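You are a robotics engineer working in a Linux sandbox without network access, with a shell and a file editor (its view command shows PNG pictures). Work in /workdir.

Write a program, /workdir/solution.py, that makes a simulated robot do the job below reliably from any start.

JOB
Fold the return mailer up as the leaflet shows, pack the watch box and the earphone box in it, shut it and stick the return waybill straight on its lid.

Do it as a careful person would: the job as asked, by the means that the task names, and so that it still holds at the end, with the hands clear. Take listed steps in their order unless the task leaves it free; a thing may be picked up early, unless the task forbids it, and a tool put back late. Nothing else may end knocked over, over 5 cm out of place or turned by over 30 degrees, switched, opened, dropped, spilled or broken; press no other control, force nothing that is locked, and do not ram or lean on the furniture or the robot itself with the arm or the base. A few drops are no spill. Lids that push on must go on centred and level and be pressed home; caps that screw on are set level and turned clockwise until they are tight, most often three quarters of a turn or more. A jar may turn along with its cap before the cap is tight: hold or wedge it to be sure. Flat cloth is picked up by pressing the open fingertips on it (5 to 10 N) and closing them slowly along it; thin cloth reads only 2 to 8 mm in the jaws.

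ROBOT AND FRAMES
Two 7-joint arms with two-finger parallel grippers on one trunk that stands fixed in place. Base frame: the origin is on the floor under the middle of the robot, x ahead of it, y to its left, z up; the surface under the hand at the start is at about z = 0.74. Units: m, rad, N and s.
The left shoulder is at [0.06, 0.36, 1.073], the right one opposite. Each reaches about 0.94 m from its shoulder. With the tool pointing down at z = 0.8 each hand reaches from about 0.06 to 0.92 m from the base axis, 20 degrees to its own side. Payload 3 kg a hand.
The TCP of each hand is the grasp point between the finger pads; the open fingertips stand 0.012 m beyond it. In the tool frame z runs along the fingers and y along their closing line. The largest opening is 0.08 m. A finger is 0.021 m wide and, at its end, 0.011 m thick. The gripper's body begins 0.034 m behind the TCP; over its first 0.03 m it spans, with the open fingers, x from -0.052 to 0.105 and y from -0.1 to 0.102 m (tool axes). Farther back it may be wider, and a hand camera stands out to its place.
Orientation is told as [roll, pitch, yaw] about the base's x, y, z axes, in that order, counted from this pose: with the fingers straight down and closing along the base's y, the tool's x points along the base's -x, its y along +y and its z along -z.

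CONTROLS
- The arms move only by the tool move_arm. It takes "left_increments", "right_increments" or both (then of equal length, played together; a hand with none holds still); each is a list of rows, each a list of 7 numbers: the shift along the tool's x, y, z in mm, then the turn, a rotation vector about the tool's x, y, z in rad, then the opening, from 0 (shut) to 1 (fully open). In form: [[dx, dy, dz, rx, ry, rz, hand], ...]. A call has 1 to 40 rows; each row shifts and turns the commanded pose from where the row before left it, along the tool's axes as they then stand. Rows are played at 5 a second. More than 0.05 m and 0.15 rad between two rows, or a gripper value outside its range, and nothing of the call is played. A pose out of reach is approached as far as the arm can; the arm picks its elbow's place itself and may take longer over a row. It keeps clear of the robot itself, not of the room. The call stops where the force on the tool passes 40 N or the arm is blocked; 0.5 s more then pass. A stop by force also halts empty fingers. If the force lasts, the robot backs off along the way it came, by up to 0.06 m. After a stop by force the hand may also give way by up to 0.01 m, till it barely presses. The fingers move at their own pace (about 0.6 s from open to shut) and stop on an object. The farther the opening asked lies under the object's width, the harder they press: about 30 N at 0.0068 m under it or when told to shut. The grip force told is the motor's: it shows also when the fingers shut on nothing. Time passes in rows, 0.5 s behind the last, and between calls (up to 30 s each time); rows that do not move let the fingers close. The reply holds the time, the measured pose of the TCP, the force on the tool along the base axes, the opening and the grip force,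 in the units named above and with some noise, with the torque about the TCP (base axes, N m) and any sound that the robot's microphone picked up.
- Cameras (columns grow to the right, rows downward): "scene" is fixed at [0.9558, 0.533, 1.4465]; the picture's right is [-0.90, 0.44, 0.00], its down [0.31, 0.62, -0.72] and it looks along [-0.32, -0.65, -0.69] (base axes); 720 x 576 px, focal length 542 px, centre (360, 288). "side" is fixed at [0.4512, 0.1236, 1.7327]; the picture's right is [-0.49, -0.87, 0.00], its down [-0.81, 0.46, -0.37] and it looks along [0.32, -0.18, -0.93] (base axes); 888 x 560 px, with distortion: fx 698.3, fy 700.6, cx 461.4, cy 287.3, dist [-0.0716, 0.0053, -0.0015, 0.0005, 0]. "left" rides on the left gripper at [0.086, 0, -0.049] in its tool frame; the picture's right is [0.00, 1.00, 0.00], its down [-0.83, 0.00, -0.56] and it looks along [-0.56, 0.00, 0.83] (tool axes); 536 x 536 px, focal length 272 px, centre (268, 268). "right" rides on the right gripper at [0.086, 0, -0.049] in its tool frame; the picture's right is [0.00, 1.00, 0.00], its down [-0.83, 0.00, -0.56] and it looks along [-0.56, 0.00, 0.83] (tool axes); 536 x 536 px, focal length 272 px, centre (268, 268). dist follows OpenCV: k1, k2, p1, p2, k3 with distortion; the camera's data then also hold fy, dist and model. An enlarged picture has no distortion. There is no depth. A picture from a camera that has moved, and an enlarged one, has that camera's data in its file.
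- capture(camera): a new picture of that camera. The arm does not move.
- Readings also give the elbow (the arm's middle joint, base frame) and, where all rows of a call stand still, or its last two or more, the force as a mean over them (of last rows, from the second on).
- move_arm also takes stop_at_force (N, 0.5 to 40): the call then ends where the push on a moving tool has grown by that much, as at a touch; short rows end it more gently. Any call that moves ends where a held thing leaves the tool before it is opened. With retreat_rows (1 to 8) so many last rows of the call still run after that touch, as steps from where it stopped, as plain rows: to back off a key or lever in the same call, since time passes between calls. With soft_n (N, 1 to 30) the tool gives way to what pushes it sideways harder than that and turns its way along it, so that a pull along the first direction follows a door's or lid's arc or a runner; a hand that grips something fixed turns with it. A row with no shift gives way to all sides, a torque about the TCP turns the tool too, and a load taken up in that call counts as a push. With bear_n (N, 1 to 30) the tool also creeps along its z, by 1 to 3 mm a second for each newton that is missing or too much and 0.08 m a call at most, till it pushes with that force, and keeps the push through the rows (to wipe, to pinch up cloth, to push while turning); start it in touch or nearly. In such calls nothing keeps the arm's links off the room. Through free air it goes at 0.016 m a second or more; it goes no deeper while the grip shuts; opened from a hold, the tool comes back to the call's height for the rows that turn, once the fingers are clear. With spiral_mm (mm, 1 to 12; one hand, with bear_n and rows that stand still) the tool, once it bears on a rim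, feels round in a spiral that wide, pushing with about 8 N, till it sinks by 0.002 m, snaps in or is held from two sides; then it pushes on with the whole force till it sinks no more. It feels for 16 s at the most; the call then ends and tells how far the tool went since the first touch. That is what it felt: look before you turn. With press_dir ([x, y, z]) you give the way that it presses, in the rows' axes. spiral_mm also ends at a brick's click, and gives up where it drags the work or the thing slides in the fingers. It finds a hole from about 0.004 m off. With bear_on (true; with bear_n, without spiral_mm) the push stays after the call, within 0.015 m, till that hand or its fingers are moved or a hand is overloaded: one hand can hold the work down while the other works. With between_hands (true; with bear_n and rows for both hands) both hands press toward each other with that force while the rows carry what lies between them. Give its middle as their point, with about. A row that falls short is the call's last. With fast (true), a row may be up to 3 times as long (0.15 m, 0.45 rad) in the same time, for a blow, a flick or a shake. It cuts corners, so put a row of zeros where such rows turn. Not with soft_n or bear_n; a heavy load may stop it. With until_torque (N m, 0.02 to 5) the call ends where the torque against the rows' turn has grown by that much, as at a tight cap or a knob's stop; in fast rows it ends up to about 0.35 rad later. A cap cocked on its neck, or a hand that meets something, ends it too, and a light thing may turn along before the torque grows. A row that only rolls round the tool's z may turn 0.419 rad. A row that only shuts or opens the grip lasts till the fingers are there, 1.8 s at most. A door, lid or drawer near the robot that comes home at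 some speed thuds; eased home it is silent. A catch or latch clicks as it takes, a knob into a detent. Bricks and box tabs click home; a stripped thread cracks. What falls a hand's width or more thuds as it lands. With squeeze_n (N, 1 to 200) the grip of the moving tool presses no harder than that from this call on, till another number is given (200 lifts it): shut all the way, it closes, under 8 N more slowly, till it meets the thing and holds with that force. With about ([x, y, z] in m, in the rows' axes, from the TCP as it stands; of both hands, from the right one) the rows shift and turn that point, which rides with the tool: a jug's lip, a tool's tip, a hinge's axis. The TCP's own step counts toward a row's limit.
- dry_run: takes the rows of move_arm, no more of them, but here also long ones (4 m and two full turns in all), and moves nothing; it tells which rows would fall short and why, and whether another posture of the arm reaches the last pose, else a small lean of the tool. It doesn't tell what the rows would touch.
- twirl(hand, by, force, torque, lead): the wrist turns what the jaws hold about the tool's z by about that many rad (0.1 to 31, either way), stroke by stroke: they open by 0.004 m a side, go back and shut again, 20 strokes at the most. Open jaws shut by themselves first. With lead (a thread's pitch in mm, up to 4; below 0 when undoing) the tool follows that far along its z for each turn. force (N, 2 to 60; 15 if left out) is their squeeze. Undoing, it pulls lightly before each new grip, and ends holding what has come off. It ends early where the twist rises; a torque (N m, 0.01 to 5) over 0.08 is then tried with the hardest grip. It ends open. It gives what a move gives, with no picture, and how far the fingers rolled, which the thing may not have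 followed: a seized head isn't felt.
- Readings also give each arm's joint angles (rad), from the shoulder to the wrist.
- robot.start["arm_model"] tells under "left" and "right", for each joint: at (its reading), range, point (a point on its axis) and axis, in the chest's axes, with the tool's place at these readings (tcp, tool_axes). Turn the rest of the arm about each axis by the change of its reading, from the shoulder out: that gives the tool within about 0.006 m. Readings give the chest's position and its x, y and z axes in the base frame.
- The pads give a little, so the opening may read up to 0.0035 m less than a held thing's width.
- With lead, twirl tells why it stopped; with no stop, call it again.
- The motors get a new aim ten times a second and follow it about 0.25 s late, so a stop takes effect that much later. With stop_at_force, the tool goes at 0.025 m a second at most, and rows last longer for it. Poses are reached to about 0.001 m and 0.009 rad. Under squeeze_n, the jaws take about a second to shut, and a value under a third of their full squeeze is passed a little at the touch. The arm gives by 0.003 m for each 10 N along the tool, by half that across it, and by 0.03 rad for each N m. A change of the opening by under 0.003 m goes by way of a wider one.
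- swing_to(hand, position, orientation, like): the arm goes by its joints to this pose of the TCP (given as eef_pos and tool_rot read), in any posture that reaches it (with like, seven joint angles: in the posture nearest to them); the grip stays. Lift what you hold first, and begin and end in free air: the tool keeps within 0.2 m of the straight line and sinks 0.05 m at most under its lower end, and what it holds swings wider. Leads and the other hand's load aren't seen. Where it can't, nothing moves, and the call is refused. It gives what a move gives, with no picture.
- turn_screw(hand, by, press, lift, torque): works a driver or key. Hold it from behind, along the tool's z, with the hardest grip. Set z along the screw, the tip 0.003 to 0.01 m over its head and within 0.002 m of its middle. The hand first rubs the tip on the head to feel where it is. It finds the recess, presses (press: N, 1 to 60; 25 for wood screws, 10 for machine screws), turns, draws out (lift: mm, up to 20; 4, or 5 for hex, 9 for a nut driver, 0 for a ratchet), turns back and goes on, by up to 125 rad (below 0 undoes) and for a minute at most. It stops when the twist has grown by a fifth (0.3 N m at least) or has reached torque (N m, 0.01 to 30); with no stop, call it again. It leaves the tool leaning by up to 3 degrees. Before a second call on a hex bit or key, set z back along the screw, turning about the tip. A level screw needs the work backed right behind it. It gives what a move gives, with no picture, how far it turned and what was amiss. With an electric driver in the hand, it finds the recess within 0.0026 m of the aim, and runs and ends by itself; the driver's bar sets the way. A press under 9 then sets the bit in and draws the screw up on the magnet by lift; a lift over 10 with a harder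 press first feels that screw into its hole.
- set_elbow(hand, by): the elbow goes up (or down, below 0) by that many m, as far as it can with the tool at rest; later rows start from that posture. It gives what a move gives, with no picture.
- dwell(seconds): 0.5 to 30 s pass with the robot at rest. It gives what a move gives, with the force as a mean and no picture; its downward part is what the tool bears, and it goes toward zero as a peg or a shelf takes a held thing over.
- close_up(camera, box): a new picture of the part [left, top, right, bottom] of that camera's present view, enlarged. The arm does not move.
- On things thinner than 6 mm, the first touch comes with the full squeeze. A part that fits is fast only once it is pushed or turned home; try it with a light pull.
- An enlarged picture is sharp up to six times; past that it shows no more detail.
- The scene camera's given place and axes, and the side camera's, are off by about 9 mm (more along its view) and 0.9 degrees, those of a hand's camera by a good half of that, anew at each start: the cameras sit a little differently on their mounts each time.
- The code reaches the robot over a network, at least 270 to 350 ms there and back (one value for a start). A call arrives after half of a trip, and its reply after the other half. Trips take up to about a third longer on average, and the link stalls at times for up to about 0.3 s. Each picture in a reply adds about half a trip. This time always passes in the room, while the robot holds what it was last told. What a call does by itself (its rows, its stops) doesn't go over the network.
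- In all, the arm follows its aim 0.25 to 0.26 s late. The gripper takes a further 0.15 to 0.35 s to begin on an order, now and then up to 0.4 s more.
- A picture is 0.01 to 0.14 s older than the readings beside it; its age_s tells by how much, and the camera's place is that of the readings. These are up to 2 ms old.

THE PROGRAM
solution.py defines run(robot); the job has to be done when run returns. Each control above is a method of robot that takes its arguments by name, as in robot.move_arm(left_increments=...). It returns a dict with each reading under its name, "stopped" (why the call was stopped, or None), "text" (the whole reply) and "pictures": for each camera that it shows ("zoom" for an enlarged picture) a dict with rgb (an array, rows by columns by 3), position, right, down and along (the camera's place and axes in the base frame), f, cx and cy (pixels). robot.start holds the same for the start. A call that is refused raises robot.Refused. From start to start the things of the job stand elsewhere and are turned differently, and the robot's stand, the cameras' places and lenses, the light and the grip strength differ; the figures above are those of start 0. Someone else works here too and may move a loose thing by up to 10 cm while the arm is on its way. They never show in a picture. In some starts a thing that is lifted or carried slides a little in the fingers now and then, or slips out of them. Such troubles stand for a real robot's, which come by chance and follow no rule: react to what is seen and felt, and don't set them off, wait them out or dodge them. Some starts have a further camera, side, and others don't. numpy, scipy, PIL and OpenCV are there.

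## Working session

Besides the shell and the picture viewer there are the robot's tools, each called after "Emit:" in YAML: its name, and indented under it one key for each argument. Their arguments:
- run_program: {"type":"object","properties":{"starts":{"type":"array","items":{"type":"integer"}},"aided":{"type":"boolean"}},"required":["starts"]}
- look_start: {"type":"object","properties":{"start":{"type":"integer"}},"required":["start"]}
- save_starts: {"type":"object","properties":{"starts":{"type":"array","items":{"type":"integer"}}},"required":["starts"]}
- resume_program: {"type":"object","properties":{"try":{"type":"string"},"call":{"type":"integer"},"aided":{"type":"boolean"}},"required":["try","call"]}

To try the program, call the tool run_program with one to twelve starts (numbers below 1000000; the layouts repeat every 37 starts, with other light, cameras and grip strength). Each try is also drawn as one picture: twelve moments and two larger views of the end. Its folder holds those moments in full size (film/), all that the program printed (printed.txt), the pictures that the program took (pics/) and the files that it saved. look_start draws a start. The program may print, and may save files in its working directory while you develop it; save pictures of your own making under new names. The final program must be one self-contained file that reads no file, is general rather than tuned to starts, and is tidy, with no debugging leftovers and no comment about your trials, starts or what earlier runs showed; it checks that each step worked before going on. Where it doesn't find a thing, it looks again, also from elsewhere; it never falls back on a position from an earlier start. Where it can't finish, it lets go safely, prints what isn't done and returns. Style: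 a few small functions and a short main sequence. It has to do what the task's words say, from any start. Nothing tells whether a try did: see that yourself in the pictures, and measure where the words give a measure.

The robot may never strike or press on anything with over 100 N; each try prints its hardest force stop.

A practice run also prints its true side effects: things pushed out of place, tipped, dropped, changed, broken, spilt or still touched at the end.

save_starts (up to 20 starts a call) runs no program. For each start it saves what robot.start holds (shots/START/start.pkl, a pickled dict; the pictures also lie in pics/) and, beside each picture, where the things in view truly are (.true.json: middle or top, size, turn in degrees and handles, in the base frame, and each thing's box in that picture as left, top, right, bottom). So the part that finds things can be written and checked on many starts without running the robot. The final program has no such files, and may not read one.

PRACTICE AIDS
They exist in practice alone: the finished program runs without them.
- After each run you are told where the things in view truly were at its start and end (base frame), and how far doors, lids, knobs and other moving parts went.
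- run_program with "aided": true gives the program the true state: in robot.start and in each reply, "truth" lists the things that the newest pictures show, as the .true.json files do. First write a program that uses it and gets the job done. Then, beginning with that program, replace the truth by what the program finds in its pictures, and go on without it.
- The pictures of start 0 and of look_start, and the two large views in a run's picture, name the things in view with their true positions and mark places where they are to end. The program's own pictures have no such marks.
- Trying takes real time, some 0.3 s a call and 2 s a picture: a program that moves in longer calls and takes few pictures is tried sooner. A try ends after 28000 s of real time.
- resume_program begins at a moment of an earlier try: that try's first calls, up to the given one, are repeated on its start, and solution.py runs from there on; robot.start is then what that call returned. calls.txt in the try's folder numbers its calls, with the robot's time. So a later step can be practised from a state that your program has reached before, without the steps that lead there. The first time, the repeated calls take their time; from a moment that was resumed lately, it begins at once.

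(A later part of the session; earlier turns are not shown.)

```bash
cd /workdir; ls; cat mk; wc -l src/*; cat src/a_base.py src/b_robot.py
```

```text
dev
mk
pics
runs
shots
solution.py
src
start0
#!/bin/bash
cd /workdir; cat src/[a-y]_*.py src/z_dev.py src/m.py > solution.py; python3 -c "import solution"
   71 src/a_base.py
  223 src/b_robot.py
  189 src/c_fold.py
   11 src/m.py
   44 src/z_dev.py
  538 total
from itertools import product

import cv2
import numpy as np
from scipy.spatial.distance import cdist
from scipy.spatial.transform import Rotation

# Lengths are in mm and angles in degrees unless a name says otherwise.
TABLE = 740.0
LEFT, RIGHT = -1, 1
NAME = {LEFT: 'left', RIGHT: 'right'}
DOWN = np.diag([-1.0, 1.0, -1.0])
X, Y, Z = np.eye(3)
REST = (0.0, 0.0, 0.1, 2.3, 0.0, 0.9, 0.1)


class Trouble(Exception):
    """A step did not work out."""


def cos(angle):
    return np.cos(np.radians(angle))


def sin(angle):
    return np.sin(np.radians(angle))


def turn(axis, angle):
    return cv2.Rodrigues(np.asarray(axis, float) * np.radians(angle))[0]


def rotvec(matrix):
    return Rotation.from_matrix(matrix).as_rotvec()


def hand(azimuth, lean=0, tilt=0):
    """Tool axes: camera toward the azimuth, wrist leaning away from it and tilted along the jaws."""
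    return turn(Z, azimuth + 180) @ DOWN @ turn(Y, lean) @ turn(X, tilt)


class Frame:
    """A place on the table. With side LEFT, poses written for the right hand come out mirrored."""

    def __init__(self, x, y, yaw, side=RIGHT):
        self.x, self.y, self.yaw, self.side = x, y, yaw, side
        self.origin, self.axes = np.array([x, y, TABLE]), turn(Z, yaw)

    def on(self, side):
        return Frame(self.x, self.y, self.yaw, side)

    def point(self, local):
        return self.origin + (np.asarray(local, float) * [self.side, 1, 1]) @ self.axes.T

    def local(self, point):
        return (np.asarray(point, float) - self.origin) @ self.axes * [self.side, 1, 1]

    def pose(self, local, axes, gap=0, spot=(0, 0, 12), rows=None):
        """The waypoint that puts a spot of the tool at a local point, with the jaws a gap apart."""
        tcp = np.asarray(local, float) - axes @ spot
        axes = np.diag([self.side, 1, 1]) @ axes @ np.diag([1, self.side, 1])
        return self.point(tcp), self.axes @ axes, gap, rows


def raised(waypoint, by, rows=None):
    return waypoint[0] + by * Z, waypoint[1], waypoint[2], rows


def stay(rows, gap=None):
    return None, None, gap, rows


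class Arm:
    """Kinematics of one arm, with balls that cover its links."""

    def __init__(self, start, side):
        model, chest = start['arm_model'][NAME[side]], np.array(start['chest axes'])
        origin = np.array(start['chest position']) * 1000
        self.side, self.zero, self.limits = side, np.array(model['at']), np.array(model['range'])
        self.points = np.array(model['point']) @ chest * 1000 + origin
        self.axes = np.array(model['axis']) @ chest
        self.axes /= np.linalg.norm(self.axes, axis=1, keepdims=True)
        self.tcp = np.array(model['tcp']) @ chest * 1000 + origin
        self.tool = Rotation.from_matrix((np.array(model['tool_axes']) @ chest).T).as_matrix()

    def forward(self, joints):
        spin, shift, points, axes = np.eye(3), np.zeros(3), [], []
        for point, axis, change in zip(self.points, self.axes, joints - self.zero):
            points.append(spin @ point + shift)
            axes.append(spin @ axis)
            step = cv2.Rodrigues(axis * change)[0]
            shift, spin = shift + spin @ (point - step @ point), spin @ step
        return spin @ self.tcp + shift, spin @ self.tool, np.array(points), np.array(axes)

    def linearise(self, joints):
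        tcp, tool, points, hinges = self.forward(joints)
        return tcp, tool, np.vstack([np.cross(hinges, (tcp - points) / 1000).T, 0.3 * hinges.T])

    def solve(self, joints, position, axes, rounds=5):
        """The nearest joint angles for a pose, and by how much they miss it."""
        for _ in range(rounds):
            tcp, tool, jacobian = self.linearise(joints)
            error = np.r_[(position - tcp) / 1000, 0.3 * cv2.Rodrigues(axes @ tool.T)[0].ravel()]
            if np.linalg.norm(error) < 3e-4:
                break
            change = jacobian.T @ np.linalg.solve(jacobian @ jacobian.T + 1e-4 * np.eye(6), error)
            joints = np.clip(joints + change * min(1, 0.3 / abs(change).max()), *self.limits.T)
        return joints, 1000 * np.linalg.norm(error)

    def room(self, joints):
        return np.minimum(joints - self.limits[:, 0], self.limits[:, 1] - joints).min()

    def follow(self, joints, samples):
        """The largest miss along a path, how easy the path is (1 at best) and the arm's balls at each row."""
        miss, ease, balls = 0, 1, []
        for position, axes, gap in samples:
            before, (joints, error) = joints, self.solve(joints, position, axes)
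            miss = max(miss, error)
            ease = min(ease, self.room(joints) / 0.2, (2.1 - abs(joints[[0, 2]]).max()) / 0.5, (0.75 - abs(joints - before).max()) / 0.4, 1.5 - error / 4)
            balls.append(self.balls(joints, gap))
        return miss, ease, balls

    def swivels(self, joints):
        """Chains of postures that swing the elbow while the hand stays where it is."""
        (position, axes, jacobian), chains = self.linearise(joints), []
        for way in np.outer((-1, 1), np.linalg.svd(jacobian)[2][-1]):
            chain = [joints]
            for _ in range(7):
                free = np.linalg.svd(self.linearise(chain[-1])[2])[2][-1]
                way = free * np.sign(free @ way)
                posture, error = self.solve(chain[-1] + 0.5 * way, position, axes, 10)
                elbow = self.forward(posture)[2][3]
                if error > 1 or self.room(posture) < 0.05 or abs(posture[0]) > 1.8 or elbow[2] < TABLE + 330 or elbow[1] * self.side > -130:
                    break
                chain = chain + [posture]
                chains.append(chain)
        return chains

    def balls(self, joints, gap):
        tcp, tool, points, hinges = self.forward(joints)
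        local = [(0, y, -55, 22) for y in range(-80, 81, 20)] + [(0, y, -78, 28) for y in range(-75, 76, 25)]
        local += [(0, 0, -z, 47) for z in (125, 160, 200, 245)]
        local += [(-38, 0, -52, 18), (-38, 0, -75, 18), (92, 0, -57, 20), (70, 0, -72, 9), (50, 0, -86, 9)]
        for way in (-1, 1):
            local += [(0, way * (gap / 2 + y), z, r) for y, z, r in ((5, 4, 8), (13, -14, 9), (17, -27, 11))]
            local.append((0, way * 62, -125, 32))
        local = np.array(local, float)
        wrist, bulge = points[5], hinges[5] * self.side
        forearm = hinges[4] * np.sign(hinges[4] @ (wrist - points[3]))
        links = [(wrist - forearm * back + bulge * out, r) for back, out, r in (
            (0, -5, 54), (0, 55, 54), (15, 78, 47), (55, 94, 40), (95, 94, 38), (135, 82, 36),
            (175, 55, 45), (215, 15, 60), (260, 0, 60))]
        links += [((wrist + tcp - 207 * tool[:, 2]) / 2, 48), (points[3], 75), (points[2], 65)]
        return np.vstack([np.c_[tcp + local[:, :3] @ tool.T, local[:, 3]], [np.r_[c, r] for c, r in links]])


def clearance(first, second):
    """The least distance between the arms, given the balls of each at every row."""
    pairs = [(first[min(row, len(first) - 1)], second[min(row, len(second) - 1)]) for row in range(max(len(first), len(second)))]
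    return min((cdist(a[:, :3], b[:, :3]) - a[:, 3:] - b[:, 3]).min() for a, b in pairs)


class Bot:
    """Moves the hands through waypoints (position, axes, gap, rows) given in the base frame."""

    def __init__(self, robot):
        self.robot, self.last = robot, robot.start
        self.arm = {side: Arm(robot.start, side) for side in NAME}
        self.aim = {side: self.pose(side) for side in NAME}
        self.gap = {side: min(80, self.width(side)) for side in NAME}

    def read(self, side, key):
        return np.array(self.last[f'{NAME[side]}_{key}'])

    def pose(self, side):
        return self.read(side, 'eef_pos') * 1000, Rotation.from_euler('xyz', self.read(side, 'tool_rot')).as_matrix() @ DOWN

    def width(self, side):
        return float(self.read(side, 'grip_width')) * 1000

    def force(self, side):
        mean = f'{NAME[side]}_mean force' in self.last
        return self.read(side, 'mean force' if mean else 'contact_force')

    def samples(self, side, waypoints, step=45, spin=0.14):
        """One (position, axes, gap) for each row."""
        (position, axes), gap, out = self.aim[side], self.gap[side], []
        for to, to_axes, to_gap, rows in waypoints:
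            shift = np.zeros(3) if to is None else to - position
            twist = np.zeros(3) if to_axes is None else rotvec(axes.T @ to_axes)
            widen = 0 if to_gap is None else to_gap - gap
            rows = max(rows or 1, int(np.ceil(max(np.linalg.norm(shift) / (48 if rows else step), np.linalg.norm(twist) / spin))))
            for part in np.arange(1, rows + 1) / rows:
                out.append((position + shift * part, axes @ cv2.Rodrigues(twist * part)[0], gap + widen * (part if to is not None else 1)))
            position, axes, gap = out[-1]
        return out

    def follow(self, side, samples, joints=None):
        joints = self.read(side, 'joint angles') if joints is None else joints
        return self.arm[side].follow(joints, samples or [(*self.pose(side), self.gap[side])])

    def rehearse(self, plan):
        """The largest miss, the ease and the least clearance between the arms."""
        misses, eases, balls = zip(*(self.follow(side, plan.get(side)) for side in NAME))
        return max(misses), min(ease for side, ease in zip(NAME, eases) if side in plan), clearance(*balls)

    def move(self, paths, step=45, spin=0.14, **options):
        plan = {side: self.samples(side, path, step, spin) for side, path in paths.items()}
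        miss, _, clear = self.rehearse(plan)
        if miss > 8 or clear < -5:
            raise Trouble('the arms cannot make this move')
        length = max(map(len, plan.values()))
        for first in range(0, length, 40):
            rows = {}
            for side, samples in plan.items():
                rows[NAME[side] + '_increments'] = []
                for row in range(first, min(first + 40, length)):
                    (position, axes), (to, to_axes, gap) = self.aim[side], samples[min(row, len(samples) - 1)]
                    change = np.r_[(to - position) @ axes, rotvec(axes.T @ to_axes), np.clip(gap / 80, 0, 1)]
                    rows[NAME[side] + '_increments'].append(change.round(7).tolist())
                    self.aim[side], self.gap[side] = (to, to_axes), gap
            self.last = self.robot.move_arm(**rows, **options)
            if self.last['stopped']:
                self.aim = {side: self.pose(side) for side in NAME}
                raise Trouble(self.last['stopped'])
        for side in plan:
            if np.linalg.norm(self.pose(side)[0] - self.aim[side][0]) > 14 + 0.35 * np.linalg.norm(self.force(side)):
                self.aim[side] = self.pose(side)
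                raise Trouble('an arm fell short')

    def route(self, side, path, height):
        """Waypoints up to a height, across and down to the path's start, turning the way that suits the wrist."""
        (position, axes), (to, to_axes, gap, _) = self.aim[side], path[0]
        start, end = (np.r_[p[:2], max(p[2], TABLE + height)] for p in (position, to))
        headings = [np.degrees(np.arctan2(m[1, 0] + m[0, 1], m[0, 0] - m[1, 1])) for m in (axes, to_axes)]
        leans = [rotvec(hand(heading).T @ m) for heading, m in zip(headings, (axes, to_axes))]
        shortest, ways = (headings[1] - headings[0] + 180) % 360 - 180, []
        for by in [shortest] + [shortest - 360 * np.sign(shortest)] * int(abs(shortest) > 20):
            rows = int(np.ceil(max(np.linalg.norm(end - start) / 45, np.hypot(np.radians(by), np.linalg.norm(leans[1] - leans[0])) / 0.125, 1)))
            across = [(start + (end - start) * part, hand(headings[0] + by * part) @ cv2.Rodrigues(leans[0] + (leans[1] - leans[0]) * part)[0], gap, None)
                      for part in np.arange(1, rows + 1) / rows]
            way = [(start, axes, None, None)] + across + path[:1]
            ways.append((self.follow(side, self.samples(side, way + path[1:]))[1], way))
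            if ways[-1][0] > 0:
                break
        return max(ways, key=lambda way: way[0])[1]

    def arrange(self, paths, enough=0.9):
        """Swing the elbows, with the hands at rest, into postures that suit the paths."""
        plan = {side: self.samples(side, path) for side, path in paths.items()}
        _, ease, clear = self.rehearse(plan)
        if ease > enough and clear > 15 + 35 * enough:
            return
        options = []
        for side in NAME:
            joints = self.read(side, 'joint angles')
            chains = [[joints]] + (self.arm[side].swivels(joints) if side in plan else [])
            options.append([(chain, *self.follow(side, plan.get(side), chain[-1])[1:]) for chain in chains])

        def merit(pair):
            chains, eases, balls = zip(*pair)
            worst = min((clearance(*balls) - 15) / 35, *(ease for side, ease in zip(NAME, eases) if side in plan))
            return worst + 0.1 * sum(eases) - 0.02 * sum(map(len, chains))
        for side, (chain, _, _) in zip(NAME, max(product(*options), key=merit)):
            for posture in chain[1:]:
                self.swing(side, posture)

    def swing(self, side, posture):
        position, axes = self.aim[side]
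        posture = self.arm[side].solve(np.array(posture, float), position, axes, 30)[0]
        self.last = self.robot.swing_to(hand=NAME[side], position=(position / 1000).tolist(), like=posture.tolist(),
                                        orientation=Rotation.from_matrix(axes @ DOWN).as_euler('xyz').tolist())

    def go(self, paths, height=170):
        """Travel over everything to the starts of the paths; one hand waits for the other where they would meet."""
        routes = {side: self.route(side, path, height) for side, path in paths.items()}
        orders = [routes] + [{**routes, side: [stay(len(self.samples(-side, routes[-side])))] + routes[side]}
                             for side in routes if -side in routes]
        clearances = []
        for order in orders:
            clearances.append(self.rehearse({side: self.samples(side, path) for side, path in order.items()})[2])
            if clearances[-1] > 40:
                break
        self.arrange(orders[np.argmax(clearances)], 0.4)
        self.move(orders[np.argmax(clearances)])
        self.arrange(paths)

    def visit(self, side, path, height=170, **options):
        self.go({side: path}, height)
        self.move({side: path[1:]}, **options)

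    def wait(self, seconds):
        self.last = self.robot.dwell(seconds=seconds)
```

```bash
cd /workdir; cat src/c_fold.py src/z_dev.py src/m.py
```

```text
def park(bot, *sides, height=270):
    bot.go({side: [(np.array([560, -side * 320, TABLE + 270.0]), DOWN, 80, None)] for side in sides or NAME}, height)
    for side in sides or NAME:
        if abs(bot.read(side, 'joint angles') - REST).max() > 0.6:
            bot.swing(side, REST)


def hold_front(frame, side, angle, lift=0, rows=None, gap=0, tool=None):
    """The pose whose jaws lie about the front wall when that stands at an angle."""
    point = [82, -61.5 - 51 * cos(angle), 1.5 + 51 * sin(angle) + lift]
    return frame.on(side).pose(point, turn(X, 90 - (tool or angle)) @ hand(0, -6), gap, (0, 0, 0), rows)


def press_down(frame, x, y, axes, gap=80):
    """Waypoints from over the card till the fingertips press on it."""
    spot = (-10 * np.sign(axes[2, 0]), 0, 12)
    return [frame.pose((x, y, z), axes, gap, spot, rows) for z, rows in ((40, None), (10, 3), (-4, 10))] + [stay(2)]


def slide_blank(bot, frame, goal):
    """Push the flat blank along with a finger in the corner behind each side flap."""
    def at(place, y, z, rows=None, x=170):
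        return {side: [place.on(side).pose((x, y, z), hand(-125, 0, -5), 80, (0, -45, 12), rows)] for side in NAME}
    bot.go(at(frame, 84, 25), 120)
    bot.move(at(frame, 80, 1.4, 10))
    bot.move(at(frame, 71, 1.4, 3))
    bot.move(at(goal, 70, 1.4), step=7, spin=0.03)
    bot.move({side: at(goal, 80, 2, 3, 182)[side] + at(goal, 80, 100, x=182)[side] for side in NAME})


def raise_front_wall(bot, side, frame):
    """The front wall juts out over the table's edge: lift it with a finger while the other hand holds the base."""
    def finger(point, rows=None):
        return frame.on(side).pose(point, hand(90, 30), 0, (10, 0, 12), rows)

    def under(angle, rows=None):
        edge = np.array([60, -61.5 - 63 * cos(angle) - 1.5 * sin(angle), 1.5 + 63 * sin(angle) - 1.5 * cos(angle)])
        slope = max(angle, 60)
        return finger(edge + 18 * np.array([0, cos(slope), -sin(slope)]), rows)
    press = press_down(frame.on(-side), 60, 22, hand(-90, 30))
    reach = [finger((60, -140, 90)), finger((60, -140, 30)), finger((60, -140, -22), 4), under(-6, 4)]
    lift = [under(angle) for angle in range(0, 101, 5)] + [stay(4)] + [under(angle) for angle in range(85, 30, -10)]
    bot.go({-side: press, side: reach + lift}, 100)
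    bot.move({-side: press, side: reach})
    bot.move({side: lift + [finger((60, -135, 35)), reach[0]]})
    park(bot, -side, height=150)


def take_front_wall(bot, side, frame, angle, ahead=(), height=100):
    """Pinch the front wall where it stands."""
    steep = max(angle + 14, 62)
    around = hold_front(frame, side, angle, -1, 5, 60, steep)
    path = [raised(around, 45), around, hold_front(frame, side, angle, -1, 2, 30, steep), hold_front(frame, side, steep, rows=4), stay(3)]
    bot.go({side: path + list(ahead)}, height)
    bot.move({side: path})
    if not 1.2 < bot.width(side) < 5:
        raise Trouble('the front wall is not in the jaws')


def let_go(bot, side, up=60):
    position, axes = bot.aim[side]
    bot.move({side: [stay(3, 50), (position + up * Z, axes, 50, None)]})


def raise_back_wall(bot, side, frame, goal):
    """Draw the blank to its working place. One hand pins the back wall while the other swings the base up."""
    def swung(angle):
        position, axes, gap, _ = hold_front(goal, side, 80 + 0.38 * angle, 123 * sin(angle) + 2)
        return position + goal.axes @ Y * (123 - 123 * cos(angle)), axes, gap, None
    carry = [hold_front(frame, side, 80, 2), hold_front(goal, side, 80, 2)]
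    up, down = [swung(angle) for angle in range(4, 89, 4)] + [stay(3)], [swung(angle) for angle in range(82, 1, -8)]
    bend = [hold_front(goal, side, angle) for angle in range(90, 126, 7)] + [stay(15), hold_front(goal, side, 70)]
    pin = press_down(goal.on(-side), 90, 104, hand(90, -22, 15), 0)
    take_front_wall(bot, side, frame, 46, carry + up + down + bend)
    bot.move({side: carry}, step=25)
    bot.visit(-side, pin, 130)
    NOTE(bot, 'pinned')
    bot.move({side: up + down[:5]})
    bot.move({-side: [raised(pin[0], -20, 3), raised(pin[0], 160)]})
    bot.move({side: down[5:] + bend})
    let_go(bot, side)
    NOTE(bot, 'back')


def overbend_back_wall(bot, side, frame, start):
    """Card keeps a good half of a bend, so the back wall is pressed far over to make it stand upright."""
    def behind(angle, reach=218, off=0, rows=None):
        point = (35, 61.5 + reach * cos(angle) + off * sin(angle), 1.5 + reach * sin(angle) - off * cos(angle))
        lean = np.interp(angle, (40, 110, 132, 150), (-22, 5, 40, 36))
        return frame.on(side).pose(point, hand(-90, lean), 0, (10, 0, 12), rows)
    press = press_down(frame.on(-side), 200, 0, hand(0, -15))
    over = [raised(behind(start - 5, 262), 90), behind(start - 5, 262), behind(start - 3, 238), behind(start + 3, 226)]
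    over += [behind(angle) for angle in np.linspace(start + 8, 125, 18)]
    flat = [behind(angle, reach, 2, 3) for angle, reach in ((131, 190), (135, 150), (139, 110), (142, 80), (146, 58))]
    away = [behind(146, 58, 2, 2), behind(138, 60, 6), behind(125, 120, 15), behind(110, 200, 15), behind(100, 230, 15), behind(80, 290)]
    bot.go({-side: press, side: over + flat + away}, 230)
    bot.move({-side: press})
    bot.move({side: over + flat})
    NOTE(bot, '146')
    bot.move({side: [behind(160, 54, 2, 6), stay(3)]})
    NOTE(bot, 'flat', 1)
    bot.wait(4)
    bot.move({side: away})
    bot.move({-side: [raised(press[0], 130)]})
    NOTE(bot, 'back')


def fold_ears(bot, side, frame):
    """Push the front ear in with the back of a finger, hook the back ear from under the wing and push it in too."""
    frame = frame.on(side)

    def around(angle, reach, off):
        return np.array([100 + reach * cos(angle) + off * sin(angle), 61.5 - reach * sin(angle) + off * cos(angle), 0])

    def front(angle):
        return frame.pose(around(angle, 42, 11) * [1, -1, 1] + 38 * Z, hand(-90, -10), 80, (0, 45, 12))

    def hook(angle, out=0):
        azimuth, lean, tilt, gap, reach = (np.interp(angle, (-50, -25, 0, 30, 110), values) for values in (
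            (250, 245, 225, 198, 158), (48, 52, 48, 54, 60), (-15, -15, -10, -2, 10), (80, 80, 80, 72, 45), (58, 48, 45, 42, 40)))
        return frame.pose(around(angle, reach, 3) + (out, 0, 43), hand(azimuth, lean, tilt), gap, (0, gap / 2, 8))

    def back(angle, out=0):
        sunk = np.interp(angle, (60, 150), (0, 8))
        return frame.pose(around(angle, 42, 11) + (out, sunk, 36), hand(-72, -28), 80, (0, 45, 12))

    bot.visit(side, [raised(front(-25), 50)] + [front(angle) for angle in range(-25, 146, 10)] + [stay(8)]
              + [front(angle) for angle in range(125, 50, -18)] + [frame.pose((180, -30, 100), hand(-90, -10), 80, (0, 45, 12))], 120)
    NOTE(bot, 'front ear')
    bot.visit(side, [raised(hook(-50, 55), 30), hook(-50, 50), hook(-50)] + [hook(angle) for angle in range(-40, 101, 10)] + [stay(4)]
              + [hook(angle) for angle in range(85, 30, -15)] + [hook(35, 70)], 90)
    NOTE(bot, 'hooked', 1)
    bot.visit(side, [raised(back(35, 45), 30), back(35, 35)] + [back(angle) for angle in range(35, 156, 10)] + [stay(8)], 90)
    NOTE(bot, 'back ear bent', 1)
    bot.move({side: [back(angle) for angle in range(140, 50, -17)] + [back(55, 50)]})
    NOTE(bot, 'back ear')


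def raise_side_wall(bot, side, frame):
    """The other hand lifts the mailer by its front wall so that a finger gets under the side flap."""
    def under(angle, out=0, rows=None):
        slope = max(angle, 42)
        edge = np.array([103.3 + 130 * cos(angle) + 1.5 * sin(angle), -5, 1.5 + 130 * sin(angle) - 1.5 * cos(angle)])
        axes = hand(180 - 25 * max(angle - 30, 0) / 60, 48)
        return frame.on(side).pose(edge - 20 * np.array([cos(slope), 0, sin(slope)]) + out * X, axes, 0, (10, 0, 12), rows)
    fold = [under(angle) for angle in range(32, 95, 4)] + [stay(4)] + [under(angle) for angle in range(85, 35, -9)] + [under(40, 50)]
    bot.go({side: [under(28, 70)] + fold}, 60)
    bot.move({-side: [hold_front(frame, -side, 70), hold_front(frame, -side, 58, 100, 8), stay(2)]})
    bot.move({side: [under(28, 15, 5)]})
    bot.move({-side: [hold_front(frame, -side, 66, 50, 5), hold_front(frame, -side, 74, rows=8), hold_front(frame, -side, 89, rows=4)],
              side: [stay(5), under(28, rows=8)]})
    NOTE(bot, 'on finger')
    bot.move({side: fold})
    NOTE(bot, 'flap')


def nudge_back_wall(bot, side, frame, angle=89):
    """Jolts let the back wall sink open: set it upright again."""
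    def behind(angle, reach=222, rows=None):
        point = (62, 63 + reach * cos(angle), 1.5 + reach * sin(angle))
        return frame.on(side).pose(point, hand(-90, 0, -15), 0, (10, 0, 12), rows)
    bot.visit(side, [behind(58, 300), behind(58), behind(72, rows=4), behind(angle, rows=12), stay(3),
                     behind(angle - 8, rows=6), behind(angle - 10, 290)], 285)


def roll_side_wall(bot, side, frame):
    """One finger wraps the flap over and down, the other backs the outer wall; a squeeze sets the tabs."""
    def finger(x, z, gap, tilt, rows=None):
        return frame.on(side).pose((x, -4, z), hand(-90, -6, tilt), gap, (0, gap / 2, 12), rows)
    upright = [finger(x, z, 10, -22) for x, z in ((252, 90), (252, 44), (232, 44))]
    upright += [finger(116 + 108 * cos(angle), 1.5 + 108 * sin(angle), np.interp(angle, (48, 72), (10, 45)), -20) for angle in range(30, 91, 6)]
    over = [finger(x, z, 45, tilt, 2) for x, z, tilt in ((104, 108, -17), (92, 104, -20), (80, 98, -23), (72, 88, -25), (67, 76, -25))]
    down = [finger(x, z, gap, tilt, 3) for x, z, gap, tilt in (
        (66, 64, 45, -22), (67, 52, 42, -16), (73, 40, 35, -10), (82, 32, 26, -6), (89, 30, 18, -3))]
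    bot.go({side: upright + over + down}, 110)
    bot.move({side: upright + over + [stay(2)]})
    NOTE(bot, 'over')
    bot.move({side: down + [stay(2)]})
    NOTE(bot, 'down')
    bot.move({side: [finger(96.5, 29, 7, -3, 4), stay(3)]})
    NOTE(bot, 'squeezed', 1)
    bot.move({side: [finger(94.5, 28, 11, -3, 2), stay(3), finger(94.5, 22, 11, -3, 4), stay(2)]})
    NOTE(bot, 'pressed')
    bot.move({side: [finger(94.5, 17, 11, -3, 4), stay(2)]})
    NOTE(bot, 'pressed')
    bot.move({side: [finger(86, 28, 36, -3, 3), finger(86, 120, 36, -3)]})
    NOTE(bot, 'done', 1)
np.set_printoptions(precision=1, suppress=True, linewidth=200)
TRUTH = {}
def watch(bot):
    for t in bot.last.get('truth') or []:
        t['t'] = bot.last.get('time'); TRUTH[t['name'].replace('return mailer ', '')] = t
def true_frame(bot):
    watch(bot); t = TRUTH['return mailer']; return Frame(t['centre'][0] * 1000, t['centre'][1] * 1000, t['yaw'])
PIC = 1; JOINTS = 0
def NOTE(bot, tag='', pic=0):
    if 'truth' not in bot.last: return
    if pic and PIC: snap(bot)
    watch(bot); now = bot.last.get('time') or 0; t = TRUTH['return mailer']
    a = ' '.join(f"{n.replace('left ','L').replace('right ','R').replace(' wall','').replace('lid w','w').replace(' ','')}={u['now']:.0f}" for n, u in sorted(TRUTH.items()) if 'now' in u and u['t'] == now and abs(u['now']) > 1.5)
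    print(f"{now:.0f}s {tag} | {a} | M", np.array(t['centre']) * 1000 - [0, 0, 741], t['yaw'], t['tilt'], '' if t['t'] == now else '(old)', '| FL', bot.force(LEFT), 'FR', bot.force(RIGHT), f'w {bot.width(LEFT):.1f} {bot.width(RIGHT):.1f}', bot.last.get('sound', '') or '', *([bot.read(s, 'joint angles') for s in NAME] if JOINTS else []))
ARM17 = {'left': {'at': [0.19949, 0.22672, 0.09931, 2.03261, -0.02897, 0.88366, 0.31451], 'range': [[-2.86234, 2.86234], [-1.72788, 1.72788], [-2.86234, 2.86234], [0.10472, 3.03687], [-2.86234, 2.86234], [-0.57596, 3.12414], [-3.64774, 2.07694]], 'point': [[0.06, 0.36, 0.0], [0.06, 0.36, 0.0], [0.1296, 0.3459, 0.3079], [0.2064, 0.3221, 0.2895], [0.5392, 0.2163, 0.1096], [0.5392, 0.2163, 0.1096], [0.6228, 0.1891, 0.0026]], 'axis': [[0.0, 0.0, -1.0], [0.1981, 0.9802, 0.0], [-0.2203, 0.0445, -0.9744], [0.2919, 0.9562, -0.0223], [-0.7351, 0.2392, 0.6344], [0.3094, 0.9509, 0.0], [0.0001, -0.0001, 1.0]], 'slides': [False, False, False, False, False, False, False], 'tcp': [0.6228, 0.1891, -0.0974], 'tool_axes': [[-1.0, 0.0001, 0.0001], [0.0001, 1.0, 0.0001], [-0.0001, 0.0001, -1.0]]}, 'right': {'at': [0.15621, -0.17191, 0.09477, 2.2808, 0.01885, 1.03184, 0.23981], 'range': [[-2.86234, 2.86234], [-1.72788, 1.72788], [-2.86234, 2.86234], [0.10472, 3.03687], [-2.86234, 2.86234], [-0.57596, 3.12414], [-3.64774, 2.07694]], 'point': [[0.06, -0.36, 0.0], [0.06, -0.36, 0.0], [0.0066, -0.3684, 0.3113], [0.0853, -0.3481, 0.3254], [0.4462, -0.2583, 0.1991], [0.4462, -0.2583, 0.1991], [0.5317, -0.2373, 0.0922]], 'axis': [[0.0, 0.0, 1.0], [-0.1556, 0.9878, 0.0], [-0.169, -0.0266, 0.9853], [-0.2469, 0.9689, -0.0162], [0.8337, 0.2039, -0.5131], [-0.2375, 0.9714, 0.0], [0.0001, 0.0, -1.0]], 'slides': [False, False, False, False, False, False, False], 'tcp': [0.5317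, -0.2373, -0.0078], 'tool_axes': [[-1.0, -0.0001, -0.0001], [-0.0001, 1.0, 0.0], [0.0001, 0.0, -1.0]]}}
def snap(bot, cams=('scene', 'side')):
    watch(bot); c = np.array(TRUTH['return mailer']['centre']) + [0, 0, .05]
    for cam in cams:
        if cam not in CAM:
            try: CAM[cam] = bot.robot.capture(camera=cam)['pictures'][cam]
            except Exception: continue
        p = CAM[cam]; d = c - p['position']; z = d @ p['along']; u, v, r = p['cx'] + p['f'] * (d @ p['right']) / z, p['cy'] + p['f'] * (d @ p['down']) / z, p['f'] * .24 / z
        h, w = p['rgb'].shape[:2]
        bot.robot.close_up(camera=cam, box=[int(max(0, u - r)), int(max(0, v - r * .75)), int(min(w, u + r)), int(min(h, v + r * .75))])
CAM = {}
LOG = []
def logged(bot):
    move = bot.move
    def wrapped(paths, step=45, spin=0.14, **k):
        plan = {s: bot.samples(s, p, step, spin) for s, p in paths.items()}; q0 = {s: bot.read(s, 'joint angles') for s in NAME}; a0 = dict(bot.aim)
        try: move(paths, step, spin, **k)
        finally: LOG.append((a0, q0, plan, {s: bot.read(s, 'joint angles') for s in NAME}, bot.last['text']))
    bot.move = wrapped
def run(robot):
    robot.start.setdefault('arm_model', ARM17)
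    bot = Bot(robot)
    for s in NAME:
        if bot.width(s) < 6: bot.gap[s] = 0
    logged(bot)
    try: main(bot)
    except Trouble as e:
        import traceback
        print('TROUBLE', e, [f'{f.name}:{f.lineno}' for f in traceback.extract_tb(e.__traceback__)][1:]); NOTE(bot); print(bot.last['text'][:150], '...', bot.last['text'][-300:])
    import pickle; pickle.dump(LOG, open('moves.pkl', 'wb'))
def main(bot, first=0):
    E = 345; W = Frame(510, -10, -90); lead = LEFT; side = LEFT; T = true_frame if 'truth' in bot.last else None
    edge = Frame(E + 92, W.y, -90)
    if not T or bot.last['time'] < 1:
        slide_blank(bot, T(bot) if T else Frame(496, -49, -85), edge); raise_front_wall(bot, lead, edge)
        raise_back_wall(bot, lead, T(bot) if T else edge, W)
    overbend_back_wall(bot, -lead, T(bot) if T else W, 32)
    park(bot)
    take_front_wall(bot, -side, T(bot) if T else W, 68, [hold_front(W, -side, 90), hold_front(W, -side, 58, 100)]); NOTE(bot, 'taken')
    bot.move({-side: [hold_front(W, -side, 90, 2), hold_front(W, -side, 89)]}, step=15); NOTE(bot, 'held')
    fold_ears(bot, side, W); raise_side_wall(bot, side, W); nudge_back_wall(bot, side, W); NOTE(bot, 'nudged'); roll_side_wall(bot, side, W); let_go(bot, -side); NOTE(bot, 'end', 1)
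```

Emit:
run_program:
  starts: [17]
  aided: true

```text
start 17: the program ran to its end; ended at 180 s after 52 calls; force stops 1, the hardest at 40 N; side effects: return box front is still touched; return watch is still touched; picture: runs/039_start17/film.png
truly, at the start (base frame, m): return mailer middle [0.496, -0.049, 0.741], turned -85.0 degrees; watch box middle [0.57, 0.255, 0.749], turned -16.0 degrees; return mailer inside top [0.5, -0.049, 0.743], turned -85.0 degrees; earphone box middle [0.752, 0.164, 0.749], turned -120.0 degrees; return waybill middle [0.515, -0.358, 0.815], turned -88.0 degrees; return mailer left back ear middle [0.576, 0.086, 0.741], turned to 0.0 degrees (shut 90.0, open 0.0); return mailer left lid wing middle [0.67, 0.083, 0.741], turned to 0.0 degrees (shut 90.0, open 0.0); return mailer left inner wall middle [0.477, 0.154, 0.741], turned to 0.0 degrees (shut 90.0, open 0.0); return mailer left wall top middle [0.48, 0.12, 0.741], turned to 0.0 degrees (shut 90.0, open 0.0); return mailer left outer wall middle [0.484, 0.086, 0.741], turned to 0.0 degrees (shut 90.0, open 0.0); label feeder middle [0.547, -0.357, 0.777], turned -88.0 degrees; return mailer right inner wall middle [0.514, -0.252, 0.741], turned to 0.0 degrees (shut 90.0, open 0.0); return mailer right wall top middle [0.511, -0.218, 0.741], turned to 0.0 degrees (shut 90.0, open 0.0); return mailer lid middle [0.68, -0.032, 0.741], turned to -0.0 degrees (shut 90.0, open 0.0); return mailer right outer wall middle [0.508, -0.183, 0.741], turned to 0.0 degrees (shut 90.0, open 0.0); return mailer back wall middle [0.589, -0.04, 0.741], turned to -0.0 degrees (shut 90.0, open 0.0)
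truly, at the end (base frame, m): return mailer middle [0.51, -0.01, 0.742], turned -90.0 degrees; watch box middle [0.569, 0.254, 0.749], turned -16.0 degrees; return mailer inside top [0.514, -0.01, 0.744], turned -90.0 degrees; earphone box middle [0.758, 0.172, 0.749], turned -119.0 degrees; return waybill middle [0.515, -0.358, 0.815], turned -88.0 degrees; return mailer right front ear middle [0.448, -0.137, 0.773], turned to 0.0 degrees (shut 90.0, open 0.0); return mailer front wall middle [0.448, -0.01, 0.774], turned to 87.9 degrees (shut 90.0, open 0.0); return mailer left back ear middle [0.586, 0.117, 0.769], turned to -5.9 degrees (shut 90.0, open 0.0); return mailer right outer wall middle [0.51, -0.145, 0.742], turned to 0.1 degrees (shut 90.0, open 0.0); return mailer left inner wall middle [0.51, 0.194, 0.743], turned to 0.5 degrees (shut 90.0, open 0.0); return mailer left wall top middle [0.51, 0.16, 0.742], turned to -0.1 degrees (shut 90.0, open 0.0); return mailer right wall top middle [0.51, -0.18, 0.742], turned to -0.0 degrees (shut 90.0, open 0.0); return mailer left lid wing middle [0.618, 0.105, 0.857], turned to -0.9 degrees (shut 90.0, open 0.0); return mailer left outer wall middle [0.51, 0.125, 0.742], turned to 0.2 degrees (shut 90.0, open 0.0); return mailer right inner wall middle [0.51, -0.214, 0.743], turned to -0.0 degrees (shut 90.0, open 0.0); return mailer right back ear middle [0.586, -0.137, 0.769], turned to -5.9 degrees (shut 90.0, open 0.0)
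truly, parts that move: return mailer left back ear turns from 90 (shut) to 0 (open) degrees: 0 at the start, -18.2 to 0.1 on the way, -5.9 at the end; return mailer left lid wing turns from 90 (shut) to 0 (open) degrees: 0 at the start, -0.9 to 0.2 on the way, -0.9 at the end; return mailer left inner wall turns from 90 (shut) to 0 (open) degrees: 0 at the start, 0 to 0.6 on the way, 0.5 at the end; return mailer left wall top turns from 90 (shut) to 0 (open) degrees: 0 at the start, -0.5 to 0 on the way, -0.1 at the end; return mailer left outer wall turns from 90 (shut) to 0 (open) degrees: 0 at the start, -0.6 to 0.2 on the way, 0.2 at the end; return mailer right inner wall turns from 90 (shut) to 0 (open) degrees: 0 at the start, 0 to 0 on the way, -0 at the end; return mailer right wall top turns from 90 (shut) to 0 (open) degrees: 0 at the start, 0 to 0.1 on the way, -0 at the end; return mailer lid turns from 90 (shut) to 0 (open) degrees: -0 at the start, -0.2 to 1.6 on the way, 0.7 at the end
72s pinned | front=79 | M [511. -10.   0.] -90.0 0  | FL [-1.1 -0.4  5.5] FR [-6.8 -2.7 17.2] w 2.6 0.1 
92s back | back=32 front=68 | M [511. -10.   1.] -90.0 0  | FL [-0.4  0.4 -0.2] FR [-0.4  0.5 -0.3] w 50.4 0.1 
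126s 146 | back=135 lid=2 | M [499.  -8.   0.] -93.0 0  | FL [-6.2  2.2 20.9] FR [ 0.6 -0.1  4.8] w 79.8 0.1 
129s flat | back=142 front=68 Lbackear=-11 lid=2 Rbackear=-11 | M [499.  -8.   0.] -93.0 0  | FL [-5.6  2.  20.2] FR [ 1.6 -1.2 19.6] w 79.9 0.1 
141s back | back=84 front=68 Lbackear=-6 | M [498.  -8.   0.] -93.0 0  | FL [ 1.2 -1.3 -0.1] FR [-0.9 -0.2 -1. ] w 80.0 0.1 
162s taken | back=80 front=82 Rbackear=-6 | M [498.  -8.   1.] -93.0 1  | FL [ 0.3 -0.2  0.1] FR [-0.3  0.  -0. ] w 80.0 2.6 
164s held | back=79 front=88 Rbackear=-6 | M [510. -10.   1.] -90.0 1  | FL [ 0.4 -0.1  0.3] FR [ 0.  -0.7  0.3] w 80.0 2.6 
174s front ear | back=78 front=88 Lfrontear=84 Rbackear=-6 | M [510. -10.   1.] -90.0 1  | FL [ 0.3  0.3 -0.4] FR [-0.4 -0.3 -0.1] w 80.0 2.6 
TROUBLE stopped in row 3 (left hand): the force on the tool passed its limit at 40 N (the readings are from after the stop); the commanded pose is now the measured one ['main:538', 'fold_ears:426', 'visit:290', 'wrapped:514', 'move:225']
180s  | front=88 Lbackear=-6 Rbackear=-6 | M [510. -10.   1.] -90.0 1  | FL [-0.7 -0.4  1.3] FR [ 0.2 -0.8  0.8] w 80.0 2.6 
time: 179.5
left_eef_pos: [0.6, 0.2077, 0.7829]
left_tool_rot: [-0.263, 0.838, 0.345]
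left_contact_force: [-0.7, -0.4, 1.3]
left_torque: [0.03, 0.04,  ... ]
chest position: [0.0, 0.0001, 1.0731]
chest axes: [[1.0, 0.0, 0.0], [0.0, 1.0, 0.0], [0.0, 0.0, 1.0]]
stops so far: 1, the hardest at 40 N
stopped in row 3 (left hand): the force on the tool passed its limit at 40 N (the readings are from after the stop); the commanded pose is now the measured one
```

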